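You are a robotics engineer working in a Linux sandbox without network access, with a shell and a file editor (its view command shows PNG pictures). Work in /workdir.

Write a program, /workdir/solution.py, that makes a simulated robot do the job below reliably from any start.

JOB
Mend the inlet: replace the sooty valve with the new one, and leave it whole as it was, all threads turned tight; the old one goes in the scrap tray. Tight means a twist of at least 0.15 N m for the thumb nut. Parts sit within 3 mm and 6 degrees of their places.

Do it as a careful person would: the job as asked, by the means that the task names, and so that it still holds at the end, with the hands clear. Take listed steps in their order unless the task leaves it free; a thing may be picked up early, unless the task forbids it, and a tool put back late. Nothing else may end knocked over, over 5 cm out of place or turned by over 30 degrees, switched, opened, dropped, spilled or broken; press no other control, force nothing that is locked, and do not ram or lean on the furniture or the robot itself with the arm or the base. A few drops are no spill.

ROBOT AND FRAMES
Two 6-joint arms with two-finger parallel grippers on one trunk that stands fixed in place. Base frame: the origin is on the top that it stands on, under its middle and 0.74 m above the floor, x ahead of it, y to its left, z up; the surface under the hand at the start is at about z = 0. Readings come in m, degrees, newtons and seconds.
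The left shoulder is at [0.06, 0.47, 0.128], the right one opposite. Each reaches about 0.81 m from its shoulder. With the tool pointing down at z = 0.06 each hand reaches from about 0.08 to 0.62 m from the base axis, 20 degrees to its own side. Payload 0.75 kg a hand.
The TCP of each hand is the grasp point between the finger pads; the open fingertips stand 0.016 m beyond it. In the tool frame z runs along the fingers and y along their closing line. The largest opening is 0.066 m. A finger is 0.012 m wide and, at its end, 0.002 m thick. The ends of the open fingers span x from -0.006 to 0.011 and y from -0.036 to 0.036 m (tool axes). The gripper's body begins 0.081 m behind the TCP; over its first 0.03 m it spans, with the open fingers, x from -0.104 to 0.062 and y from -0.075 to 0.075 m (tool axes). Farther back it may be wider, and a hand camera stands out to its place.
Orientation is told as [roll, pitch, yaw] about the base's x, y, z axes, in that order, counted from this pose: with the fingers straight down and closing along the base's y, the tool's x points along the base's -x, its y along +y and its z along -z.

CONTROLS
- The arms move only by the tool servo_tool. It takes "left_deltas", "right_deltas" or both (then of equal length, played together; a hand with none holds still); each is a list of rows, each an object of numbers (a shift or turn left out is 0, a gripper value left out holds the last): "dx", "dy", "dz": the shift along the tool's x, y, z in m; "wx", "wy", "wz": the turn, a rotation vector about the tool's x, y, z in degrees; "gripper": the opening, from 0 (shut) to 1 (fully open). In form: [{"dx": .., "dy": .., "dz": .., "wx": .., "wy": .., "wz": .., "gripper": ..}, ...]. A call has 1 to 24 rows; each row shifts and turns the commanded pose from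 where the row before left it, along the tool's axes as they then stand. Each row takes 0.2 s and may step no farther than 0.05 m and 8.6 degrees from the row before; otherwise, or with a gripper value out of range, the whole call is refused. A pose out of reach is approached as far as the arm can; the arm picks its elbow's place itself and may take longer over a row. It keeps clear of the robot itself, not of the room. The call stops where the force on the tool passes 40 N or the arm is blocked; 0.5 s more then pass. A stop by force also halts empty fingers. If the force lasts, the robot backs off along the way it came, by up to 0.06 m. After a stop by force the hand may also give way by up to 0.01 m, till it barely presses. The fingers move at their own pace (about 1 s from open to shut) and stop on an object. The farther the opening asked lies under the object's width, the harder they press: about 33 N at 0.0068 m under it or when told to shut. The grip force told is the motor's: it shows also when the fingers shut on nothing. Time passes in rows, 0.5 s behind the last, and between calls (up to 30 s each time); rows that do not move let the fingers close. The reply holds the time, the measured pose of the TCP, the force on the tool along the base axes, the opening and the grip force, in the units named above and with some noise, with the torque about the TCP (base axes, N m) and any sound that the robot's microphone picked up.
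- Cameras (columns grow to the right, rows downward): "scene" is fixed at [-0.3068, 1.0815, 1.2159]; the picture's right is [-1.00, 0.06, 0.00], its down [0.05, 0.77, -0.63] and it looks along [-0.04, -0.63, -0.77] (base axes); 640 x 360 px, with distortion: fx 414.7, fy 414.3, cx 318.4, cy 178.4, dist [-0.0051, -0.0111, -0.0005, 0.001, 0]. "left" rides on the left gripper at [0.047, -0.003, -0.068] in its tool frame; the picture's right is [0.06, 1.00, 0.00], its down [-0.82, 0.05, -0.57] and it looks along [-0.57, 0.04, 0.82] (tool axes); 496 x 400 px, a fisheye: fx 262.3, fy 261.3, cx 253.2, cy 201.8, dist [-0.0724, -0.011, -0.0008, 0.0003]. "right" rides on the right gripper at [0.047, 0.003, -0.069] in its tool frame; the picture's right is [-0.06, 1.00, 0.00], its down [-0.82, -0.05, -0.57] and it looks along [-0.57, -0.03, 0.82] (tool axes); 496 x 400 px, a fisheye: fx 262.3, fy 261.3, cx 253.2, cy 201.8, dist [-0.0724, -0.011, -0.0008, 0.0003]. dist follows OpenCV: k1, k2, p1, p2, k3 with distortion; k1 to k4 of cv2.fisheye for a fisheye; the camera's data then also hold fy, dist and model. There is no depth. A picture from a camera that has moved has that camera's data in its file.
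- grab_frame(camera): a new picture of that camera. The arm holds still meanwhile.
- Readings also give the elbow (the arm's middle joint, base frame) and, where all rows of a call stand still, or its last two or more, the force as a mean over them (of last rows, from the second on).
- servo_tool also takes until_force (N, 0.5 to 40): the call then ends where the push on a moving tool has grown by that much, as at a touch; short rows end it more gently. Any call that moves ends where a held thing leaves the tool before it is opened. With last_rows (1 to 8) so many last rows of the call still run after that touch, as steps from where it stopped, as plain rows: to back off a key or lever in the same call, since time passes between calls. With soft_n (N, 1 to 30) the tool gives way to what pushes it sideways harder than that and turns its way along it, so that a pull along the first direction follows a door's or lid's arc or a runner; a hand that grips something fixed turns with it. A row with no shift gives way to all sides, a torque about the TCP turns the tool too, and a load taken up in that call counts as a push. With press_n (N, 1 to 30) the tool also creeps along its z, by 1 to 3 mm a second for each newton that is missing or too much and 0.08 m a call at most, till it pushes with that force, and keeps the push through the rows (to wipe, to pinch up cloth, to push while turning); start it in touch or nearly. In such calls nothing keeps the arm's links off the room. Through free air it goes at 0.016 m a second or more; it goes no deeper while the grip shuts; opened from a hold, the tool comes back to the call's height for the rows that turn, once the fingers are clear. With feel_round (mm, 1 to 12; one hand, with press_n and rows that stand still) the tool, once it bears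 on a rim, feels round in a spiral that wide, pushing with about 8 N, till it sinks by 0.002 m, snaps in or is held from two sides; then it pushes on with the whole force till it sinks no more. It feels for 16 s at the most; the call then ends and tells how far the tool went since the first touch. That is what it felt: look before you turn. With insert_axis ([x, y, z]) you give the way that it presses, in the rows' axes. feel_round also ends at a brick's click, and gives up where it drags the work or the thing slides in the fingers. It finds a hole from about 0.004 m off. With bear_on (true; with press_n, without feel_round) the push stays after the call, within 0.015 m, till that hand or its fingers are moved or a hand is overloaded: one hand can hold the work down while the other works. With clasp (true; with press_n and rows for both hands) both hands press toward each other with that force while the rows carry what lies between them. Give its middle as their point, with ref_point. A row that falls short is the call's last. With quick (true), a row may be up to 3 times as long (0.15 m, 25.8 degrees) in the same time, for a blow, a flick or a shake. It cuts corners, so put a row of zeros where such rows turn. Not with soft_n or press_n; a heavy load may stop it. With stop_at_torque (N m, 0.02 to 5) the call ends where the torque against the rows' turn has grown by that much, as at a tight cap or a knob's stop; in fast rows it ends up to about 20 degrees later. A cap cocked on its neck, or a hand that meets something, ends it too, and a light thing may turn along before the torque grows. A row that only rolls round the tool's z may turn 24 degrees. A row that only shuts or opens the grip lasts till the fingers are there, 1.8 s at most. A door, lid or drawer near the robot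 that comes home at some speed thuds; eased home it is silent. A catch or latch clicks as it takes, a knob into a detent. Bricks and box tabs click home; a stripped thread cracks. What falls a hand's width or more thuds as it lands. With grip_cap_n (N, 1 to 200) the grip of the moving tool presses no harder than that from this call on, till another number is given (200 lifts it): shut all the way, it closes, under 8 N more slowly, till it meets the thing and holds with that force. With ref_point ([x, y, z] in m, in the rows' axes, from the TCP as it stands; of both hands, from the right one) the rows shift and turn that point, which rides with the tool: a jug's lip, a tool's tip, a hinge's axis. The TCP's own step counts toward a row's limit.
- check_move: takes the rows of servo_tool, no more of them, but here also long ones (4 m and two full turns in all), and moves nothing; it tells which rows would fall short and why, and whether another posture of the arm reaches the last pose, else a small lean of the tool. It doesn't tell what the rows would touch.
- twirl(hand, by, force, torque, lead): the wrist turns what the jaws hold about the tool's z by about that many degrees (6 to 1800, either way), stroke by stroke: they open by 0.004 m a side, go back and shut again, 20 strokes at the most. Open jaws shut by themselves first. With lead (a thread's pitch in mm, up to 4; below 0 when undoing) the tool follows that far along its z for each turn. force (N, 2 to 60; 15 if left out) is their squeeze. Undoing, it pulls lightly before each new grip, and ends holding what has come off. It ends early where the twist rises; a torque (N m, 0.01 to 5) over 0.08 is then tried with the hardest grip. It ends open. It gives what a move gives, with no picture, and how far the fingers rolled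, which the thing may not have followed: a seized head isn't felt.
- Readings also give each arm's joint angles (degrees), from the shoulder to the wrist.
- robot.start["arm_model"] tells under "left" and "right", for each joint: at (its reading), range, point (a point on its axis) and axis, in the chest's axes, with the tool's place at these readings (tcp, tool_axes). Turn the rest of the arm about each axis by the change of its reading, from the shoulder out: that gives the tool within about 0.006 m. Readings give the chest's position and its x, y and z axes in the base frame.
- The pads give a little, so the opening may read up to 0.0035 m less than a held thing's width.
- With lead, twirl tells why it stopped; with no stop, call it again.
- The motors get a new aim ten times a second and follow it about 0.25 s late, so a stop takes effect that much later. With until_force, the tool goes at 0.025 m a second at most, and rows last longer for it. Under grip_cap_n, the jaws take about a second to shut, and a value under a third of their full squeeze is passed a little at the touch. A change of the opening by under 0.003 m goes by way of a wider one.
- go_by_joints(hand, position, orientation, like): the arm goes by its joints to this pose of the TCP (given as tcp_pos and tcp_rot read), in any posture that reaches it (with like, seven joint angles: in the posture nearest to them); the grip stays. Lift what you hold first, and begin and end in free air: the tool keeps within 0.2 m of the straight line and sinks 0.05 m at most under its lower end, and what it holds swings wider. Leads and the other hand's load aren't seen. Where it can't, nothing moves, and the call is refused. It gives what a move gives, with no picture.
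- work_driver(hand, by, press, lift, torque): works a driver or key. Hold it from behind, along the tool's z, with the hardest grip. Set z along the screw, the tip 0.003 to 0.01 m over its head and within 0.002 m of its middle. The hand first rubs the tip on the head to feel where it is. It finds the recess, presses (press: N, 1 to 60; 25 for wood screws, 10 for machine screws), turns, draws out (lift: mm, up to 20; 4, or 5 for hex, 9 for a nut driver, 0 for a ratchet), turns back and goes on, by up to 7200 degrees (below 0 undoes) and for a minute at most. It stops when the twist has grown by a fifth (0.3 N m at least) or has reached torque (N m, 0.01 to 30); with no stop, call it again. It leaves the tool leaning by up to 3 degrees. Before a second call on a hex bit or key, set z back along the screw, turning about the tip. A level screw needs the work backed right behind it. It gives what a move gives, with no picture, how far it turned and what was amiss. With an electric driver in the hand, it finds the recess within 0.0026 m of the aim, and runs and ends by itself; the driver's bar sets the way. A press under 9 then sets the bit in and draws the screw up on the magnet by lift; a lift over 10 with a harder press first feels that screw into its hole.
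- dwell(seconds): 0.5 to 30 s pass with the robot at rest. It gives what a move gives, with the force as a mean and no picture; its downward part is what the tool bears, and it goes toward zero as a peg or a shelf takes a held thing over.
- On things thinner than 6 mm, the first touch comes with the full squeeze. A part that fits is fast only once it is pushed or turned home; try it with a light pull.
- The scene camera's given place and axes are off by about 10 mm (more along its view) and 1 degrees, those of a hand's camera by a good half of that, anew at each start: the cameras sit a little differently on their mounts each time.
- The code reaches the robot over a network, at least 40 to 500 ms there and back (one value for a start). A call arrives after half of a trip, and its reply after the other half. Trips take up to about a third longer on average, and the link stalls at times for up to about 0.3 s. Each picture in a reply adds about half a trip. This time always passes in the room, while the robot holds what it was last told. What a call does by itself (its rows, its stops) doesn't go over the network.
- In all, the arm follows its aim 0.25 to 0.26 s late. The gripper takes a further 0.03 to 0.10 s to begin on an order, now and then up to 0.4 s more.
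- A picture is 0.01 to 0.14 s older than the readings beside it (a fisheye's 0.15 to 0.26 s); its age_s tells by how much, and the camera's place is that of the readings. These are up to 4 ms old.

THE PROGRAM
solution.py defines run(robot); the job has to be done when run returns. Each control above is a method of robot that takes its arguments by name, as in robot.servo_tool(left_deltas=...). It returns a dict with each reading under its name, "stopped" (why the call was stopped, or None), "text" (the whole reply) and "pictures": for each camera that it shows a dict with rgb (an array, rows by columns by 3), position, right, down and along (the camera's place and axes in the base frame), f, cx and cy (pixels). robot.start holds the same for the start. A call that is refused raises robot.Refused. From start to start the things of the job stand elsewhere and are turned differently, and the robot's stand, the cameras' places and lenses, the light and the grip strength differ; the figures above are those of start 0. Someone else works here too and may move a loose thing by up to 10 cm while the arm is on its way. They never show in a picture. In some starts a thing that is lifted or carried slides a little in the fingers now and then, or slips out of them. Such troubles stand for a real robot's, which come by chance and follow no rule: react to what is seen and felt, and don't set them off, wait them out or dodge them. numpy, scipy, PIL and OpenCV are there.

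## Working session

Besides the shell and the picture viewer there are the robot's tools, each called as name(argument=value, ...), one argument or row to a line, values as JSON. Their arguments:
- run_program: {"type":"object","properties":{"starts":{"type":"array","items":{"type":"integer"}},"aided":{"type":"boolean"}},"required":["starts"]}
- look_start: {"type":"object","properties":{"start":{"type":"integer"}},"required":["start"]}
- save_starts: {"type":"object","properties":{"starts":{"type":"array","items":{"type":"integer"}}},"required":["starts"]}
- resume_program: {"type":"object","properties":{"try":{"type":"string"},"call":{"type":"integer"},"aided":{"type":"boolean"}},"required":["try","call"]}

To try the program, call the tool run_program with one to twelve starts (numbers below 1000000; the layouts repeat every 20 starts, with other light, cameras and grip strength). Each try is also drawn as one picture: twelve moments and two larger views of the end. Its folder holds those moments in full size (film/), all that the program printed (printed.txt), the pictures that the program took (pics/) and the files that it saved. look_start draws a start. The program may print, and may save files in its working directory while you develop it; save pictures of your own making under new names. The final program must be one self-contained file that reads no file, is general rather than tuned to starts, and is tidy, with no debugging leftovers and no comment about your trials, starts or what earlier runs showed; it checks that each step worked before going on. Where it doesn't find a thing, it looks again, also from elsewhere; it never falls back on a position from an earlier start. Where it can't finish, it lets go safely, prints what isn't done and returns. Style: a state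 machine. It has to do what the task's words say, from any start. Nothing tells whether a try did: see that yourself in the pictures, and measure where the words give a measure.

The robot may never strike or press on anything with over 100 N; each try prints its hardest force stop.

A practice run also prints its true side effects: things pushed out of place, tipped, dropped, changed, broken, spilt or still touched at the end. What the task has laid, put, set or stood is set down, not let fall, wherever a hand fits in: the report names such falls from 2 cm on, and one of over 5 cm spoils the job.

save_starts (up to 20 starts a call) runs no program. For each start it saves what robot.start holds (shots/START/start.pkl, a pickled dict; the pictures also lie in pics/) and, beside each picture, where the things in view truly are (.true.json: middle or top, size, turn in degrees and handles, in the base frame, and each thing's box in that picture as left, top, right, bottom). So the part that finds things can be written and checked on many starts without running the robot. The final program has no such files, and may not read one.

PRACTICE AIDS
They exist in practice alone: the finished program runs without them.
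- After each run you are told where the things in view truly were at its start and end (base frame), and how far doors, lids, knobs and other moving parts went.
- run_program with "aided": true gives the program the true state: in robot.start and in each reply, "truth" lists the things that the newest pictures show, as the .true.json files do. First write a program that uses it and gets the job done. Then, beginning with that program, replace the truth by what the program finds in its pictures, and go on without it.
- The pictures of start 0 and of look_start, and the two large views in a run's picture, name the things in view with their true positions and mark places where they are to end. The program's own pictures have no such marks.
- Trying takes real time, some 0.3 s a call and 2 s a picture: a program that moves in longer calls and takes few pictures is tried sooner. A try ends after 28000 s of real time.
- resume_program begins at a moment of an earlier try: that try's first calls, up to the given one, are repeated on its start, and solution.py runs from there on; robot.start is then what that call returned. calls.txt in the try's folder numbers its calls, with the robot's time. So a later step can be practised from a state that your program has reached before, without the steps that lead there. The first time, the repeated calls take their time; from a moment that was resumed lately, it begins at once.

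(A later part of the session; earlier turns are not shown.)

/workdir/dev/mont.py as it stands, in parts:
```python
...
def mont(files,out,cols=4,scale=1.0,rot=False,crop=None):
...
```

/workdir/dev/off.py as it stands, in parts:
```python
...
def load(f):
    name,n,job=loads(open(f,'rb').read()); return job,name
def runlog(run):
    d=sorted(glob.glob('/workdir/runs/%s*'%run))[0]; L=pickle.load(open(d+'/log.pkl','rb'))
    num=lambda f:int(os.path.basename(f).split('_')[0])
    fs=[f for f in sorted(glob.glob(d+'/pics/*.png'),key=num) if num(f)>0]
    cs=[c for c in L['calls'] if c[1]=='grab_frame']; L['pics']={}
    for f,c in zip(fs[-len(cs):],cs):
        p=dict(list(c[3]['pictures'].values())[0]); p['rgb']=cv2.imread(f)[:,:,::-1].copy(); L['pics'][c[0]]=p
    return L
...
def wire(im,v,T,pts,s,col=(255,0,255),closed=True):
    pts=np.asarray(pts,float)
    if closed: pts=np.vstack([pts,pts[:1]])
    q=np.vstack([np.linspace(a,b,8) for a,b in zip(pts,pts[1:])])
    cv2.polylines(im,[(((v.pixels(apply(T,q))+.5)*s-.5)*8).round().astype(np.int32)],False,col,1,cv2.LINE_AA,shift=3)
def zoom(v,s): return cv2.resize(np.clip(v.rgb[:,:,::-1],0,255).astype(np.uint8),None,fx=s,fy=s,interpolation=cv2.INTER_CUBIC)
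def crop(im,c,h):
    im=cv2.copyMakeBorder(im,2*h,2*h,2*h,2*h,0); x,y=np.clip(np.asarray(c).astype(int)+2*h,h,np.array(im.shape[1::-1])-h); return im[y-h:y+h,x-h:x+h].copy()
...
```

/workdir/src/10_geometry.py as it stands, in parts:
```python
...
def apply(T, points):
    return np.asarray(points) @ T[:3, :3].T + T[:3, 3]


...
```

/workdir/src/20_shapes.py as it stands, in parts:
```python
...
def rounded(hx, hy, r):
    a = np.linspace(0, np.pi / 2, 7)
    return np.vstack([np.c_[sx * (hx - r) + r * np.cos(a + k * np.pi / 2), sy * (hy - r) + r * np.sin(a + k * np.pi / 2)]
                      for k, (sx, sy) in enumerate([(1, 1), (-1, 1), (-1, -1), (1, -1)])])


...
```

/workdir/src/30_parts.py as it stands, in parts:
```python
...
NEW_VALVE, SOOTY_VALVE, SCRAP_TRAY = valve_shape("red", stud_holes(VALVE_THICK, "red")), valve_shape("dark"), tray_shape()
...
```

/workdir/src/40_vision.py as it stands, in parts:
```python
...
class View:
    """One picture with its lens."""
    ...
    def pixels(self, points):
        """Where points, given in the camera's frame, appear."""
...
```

View /workdir/tmp/m.png

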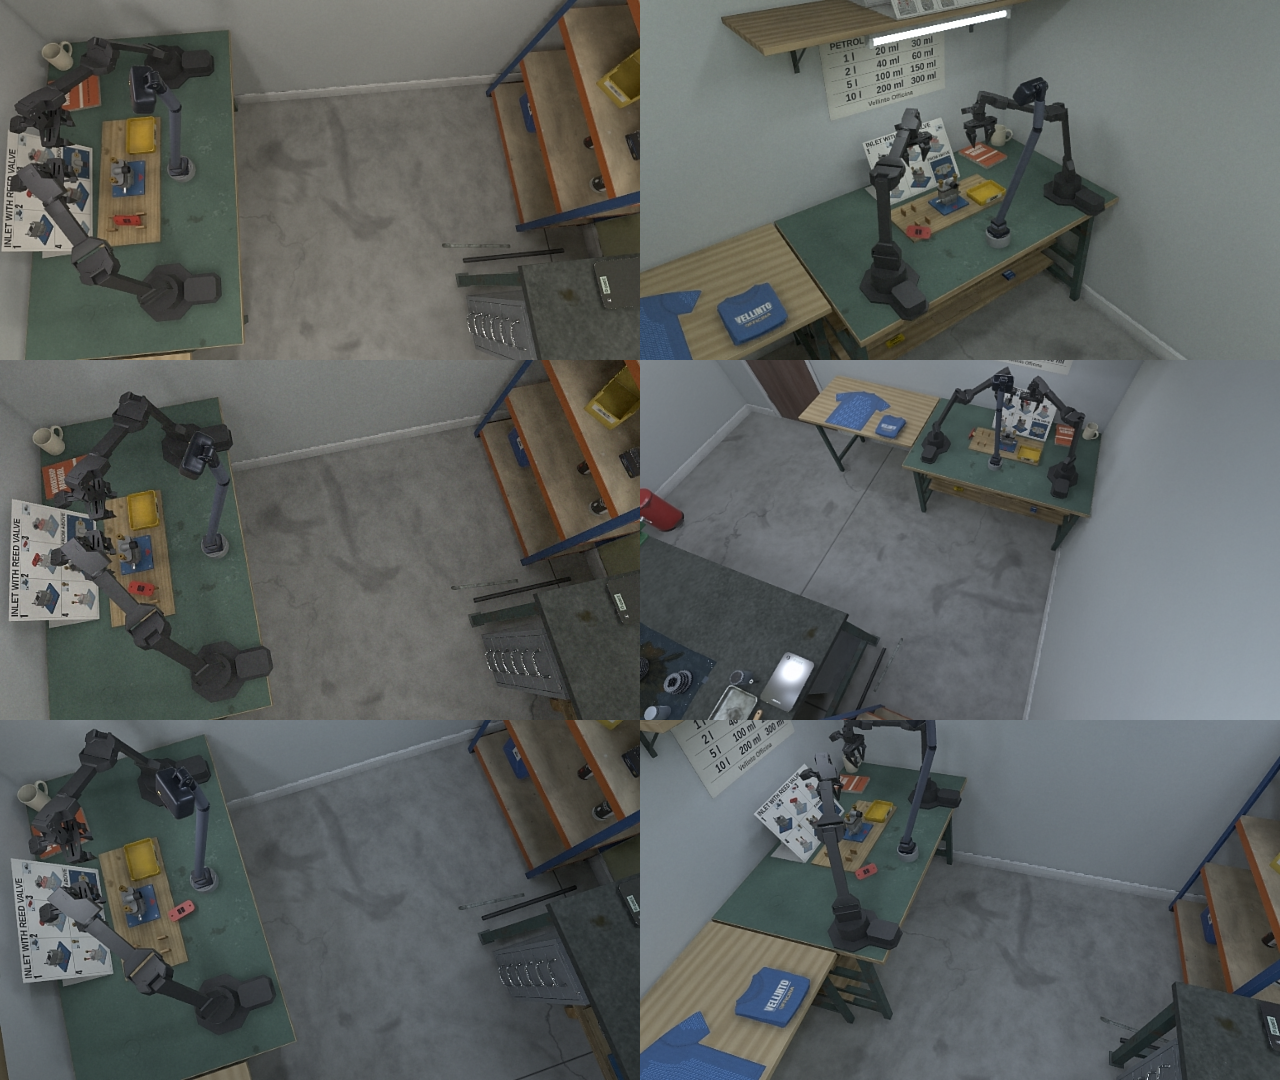

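```bash
cd /workdir && grep -n "new valve" runs/012_start1/notes.txt | awk -F: '{print $2}' | cut -c1-110 | tail -14; python3 dev/show.py 012_start2 28 -c 1 -s 4 -n -k 150 60 350 230 -o tmp/a.png; python3 - <<'E'
import sys; sys.path.insert(0,'/workdir/dev')
from off import *
L=runlog('012_start1'); print(list(L['pics'])[-32:])
E
```

```text
14 fit new valve 5/11 moved [2.7 -1.2 8.9 2. -5.7 -1.2] tilt 6
14 found new valve True [-3.9 168.9 30.3 -37.6 42. 78.4]
190 plan new valve left g42 [-4. 164. 29.] right g61 [-101. 122. 178.] to [-1. -0. 104.] cpu 9.5
193 fit new valve 73/76 moved [0.1 -0.9 -0.5 0.3 -0.6 -0.3] tilt 51
200 fit new valve 52/68 moved [0.5 0.5 0.7 0.5 -0.4 -0.4] tilt 70
205 fit new valve 116/125 moved [0.3 2.3 -3. 0. 0.5 0.7] tilt 44
207 fit new valve 132/139 moved [-0.4 0.1 -0.6 0.6 -0.2 -0.3] tilt 45
215 fit new valve 150/161 moved [0.2 -0.1 0. 0.1 0. -0.2] tilt 44
219 fit new valve 151/161 moved [0. 0. -0.1 0.4 -0.2 0.2] tilt 0
221 fit new valve 155/161 moved [0. 0. -0.1 0.2 0.2 -0.1] tilt 0
223 fit new valve 156/161 moved [0. 0. 0.1 -0.1 0. 0.] tilt 1
225 fit new valve 156/161 moved [0. 0. 0. 0. 0. 0.] tilt 0
233 fit new valve 155/161 moved [0. 0. 0. -0.1 0.2 0.] tilt 0
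239 fit new valve 108/108 moved [0.5 -0.3 -1.3 -0.2 0.3 0.] tilt 0
[137, 143, 147, 154, 159, 166, 170, 179, 182, 184, 190, 193, 200, 205, 207, 215, 217, 219, 221, 223, 225, 233, 239, 243, 245, 251, 255, 259, 263, 267, 271, 275]
```

```bash
cd /workdir && python3 - <<'E'
import sys; sys.path.insert(0,'/workdir/dev')
from off import *
ims=[]
for r,ns in (('012_start1',(193,200,205,207,219)),('012_start2',(28,))):
    L=runlog(r)
    for n in ns:
        v=View(L['pics'][n]); F=[f for f in L['fits'] if f['id'] and f['id'][0]==n][1:]
        f=F[0] if n==28 else F[-1]
        T=f['T']; c=v.pixels(apply(T,(0,0,0)))
        s=min(5,4*np.linalg.norm(T[:3,3])/0.2)
        v.rgb*=1.4
        im=zoom(v,s)
        cage=NEW_VALVE.lumps[1].corners
        for z in (0,-.026):
            w=.012 if z==0 else .002
            wire(im,v,T,[(w,.014,z),(-w,.014,z),(-w,-.014,z),(w,-.014,z)],s,(255,255,0))
        ims.append(crop(im,(c+.5)*s,230))
mont(ims,'tmp/m.png',3)
E
```

```text
(no output)
```

View /workdir/tmp/m.png

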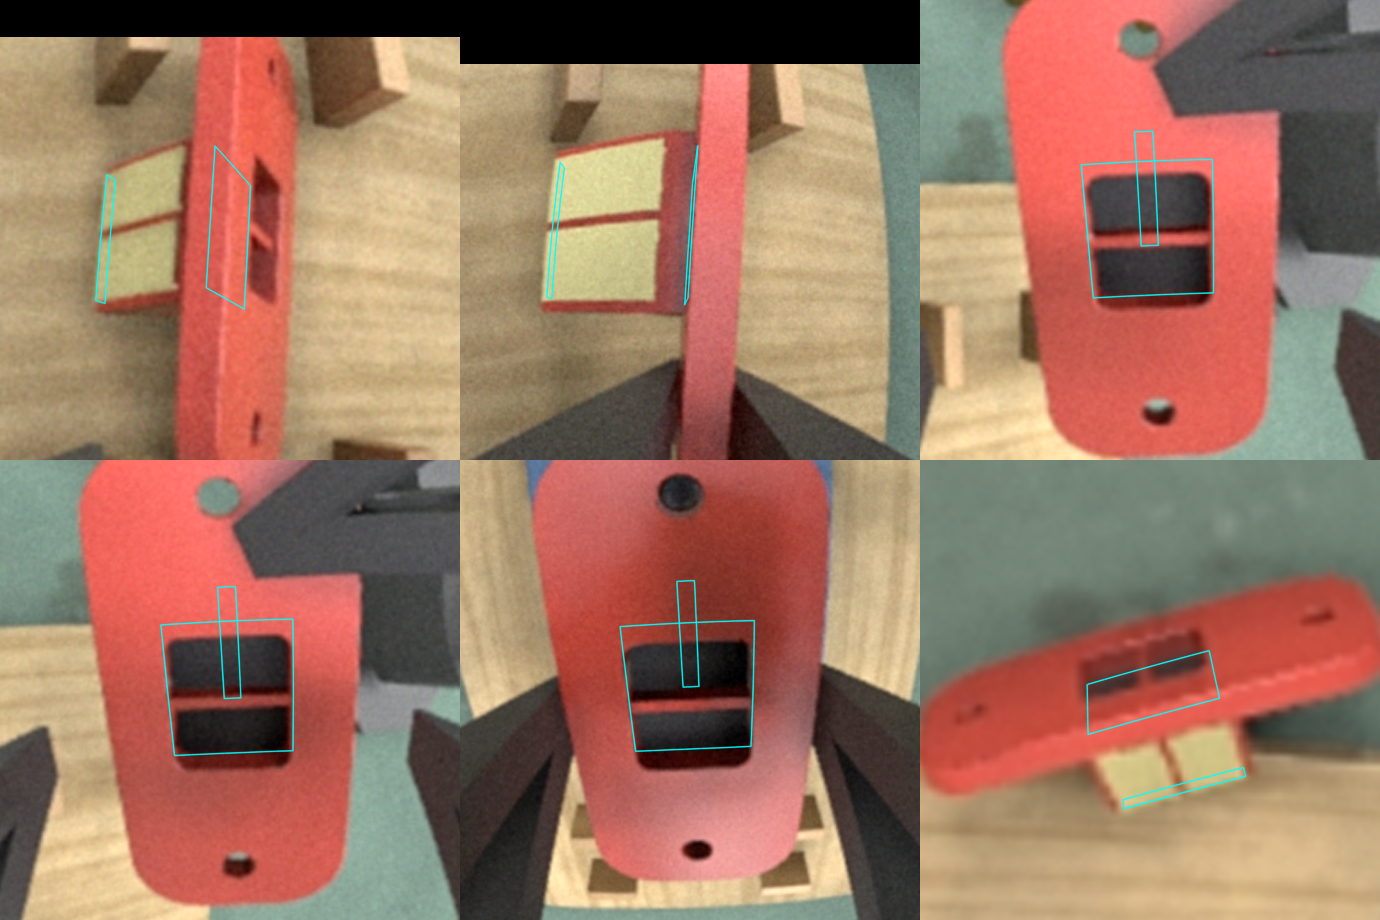

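```bash
cd /workdir && python3 - <<'E'
import json,glob,numpy as np
for n in range(20):
    th={}
    for f in glob.glob('shots/%d/pics/*.true.json'%n):
        for t in json.load(open(f))['things']:
            if 'centre' in t: th[t['name']]=t
    h=np.array(th['inlet housing']['centre'])*[1,1,0]
    s='%2d h %s '%(n,h[:2])
    for k in ('reed valve leaflet','workshop manual','mug'):
        if k in th: t=th[k]; s+=' %s %s %d'%(k[-6:],((np.array(t['centre'])-h)[:2]*1000).round().astype(int),t['yaw'])
    print(s,[k for k in th if k not in('reed valve leaflet','workshop manual','mug','inlet housing','thumb nut','scrap tray','new valve','sooty valve','inlet manifold','reed valve board')])
print(th['reed valve leaflet']['size'],th['workshop manual']['size'],th.get('mug'))
E
python3 - <<'E'
import sys; sys.path.insert(0,'/workdir/dev')
from off import *
ims=[]
L=runlog('012_start1')
for n in (219,):
    v=View(L['pics'][n]); F=[f for f in L['fits'] if f['id'] and f['id'][0]==n][1:]
    T=F[-1]['T']; c=v.pixels(apply(T,(0,0,0))); s=4; v.rgb*=1.4
    im=zoom(v,s); wire(im,v,T,np.c_[rounded(.0105,.014,.002),np.full(28,.007)],s,(255,255,0)); ims.append(crop(im,(c+.5)*s,230))
for n in (200,):
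    v=View(L['pics'][n]); F=[f for f in L['fits'] if f['id'] and f['id'][0]==n][1:]
    T=F[-1]['T']; c=v.pixels(apply(T,(0,0,-.01))); s=4; v.rgb*=1.4
    im=zoom(v,s)
    for sg in(1,-1): wire(im,v,T,[(sg*.013,.016,0),(sg*.013,-.016,0),(sg*.002,-.016,-.026),(sg*.002,.016,-.026)],s,(255,255,0))
    ims.append(crop(im,(c+.5)*s,230))
for n in (179,182,184,190):
    v=View(L['pics'][n]); F=[f for f in L['fits'] if f['id'] and f['id'][0]==n][1:]
    T=F[0]['T']; c=v.pixels(apply(T,(0,0,-.01))); s=2; v.rgb*=1.4
    ims.append(crop(zoom(v,s),(c+.5)*s,230))
mont(ims,'tmp/m.png',3)
E
```

```text
 0 h [ 0.26 -0.08]  eaflet [257  34] -91 manual [ 245 -400] -84 []
 1 h [0.21 0.02]  eaflet [245  66] -87 []
 2 h [ 0.21 -0.03]  eaflet [242 -49] -89 manual [ 245 -400] -84 []
 3 h [0.31 0.02]  eaflet [257  23] -91 []
 4 h [0.31 0.02]  eaflet [241   8] -91 []
 5 h [ 0.31 -0.03]  eaflet [256   4] -92 []
 6 h [0.36 0.02]  eaflet [248 -21] -94 []
 7 h [ 0.21 -0.03]  eaflet [244 -58] -93 []
 8 h [0.31 0.02]  eaflet [250  -3] -93 []
 9 h [0.26 0.02]  eaflet [245   1] -93 []
10 h [0.36 0.02]  eaflet [254  -5] -89 []
11 h [ 0.26 -0.03]  eaflet [248  21] -91 manual [ 245 -400] -84 []
12 h [ 0.31 -0.08]  eaflet [249  51] -90 manual [ 245 -400] -84 []
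13 h [0.31 0.02]  eaflet [235  -5] -90 []
14 h [ 0.31 -0.03]  eaflet [260 125] -90 []
15 h [ 0.26 -0.03]  eaflet [247  38] -91 manual [ 245 -400] -84 []
16 h [0.26 0.02]  eaflet [244  25] -91 []
17 h [ 0.26 -0.03]  eaflet [246 -31] -92 manual [ 245 -400] -84 []
18 h [0.26 0.02]  eaflet [247 -28] -89 []
19 h [0.26 0.02]  eaflet [253   4] -88 []Traceback (most recent call last):
  File "<stdin>", line 12, in <module>
KeyError: 'workshop manual'
```

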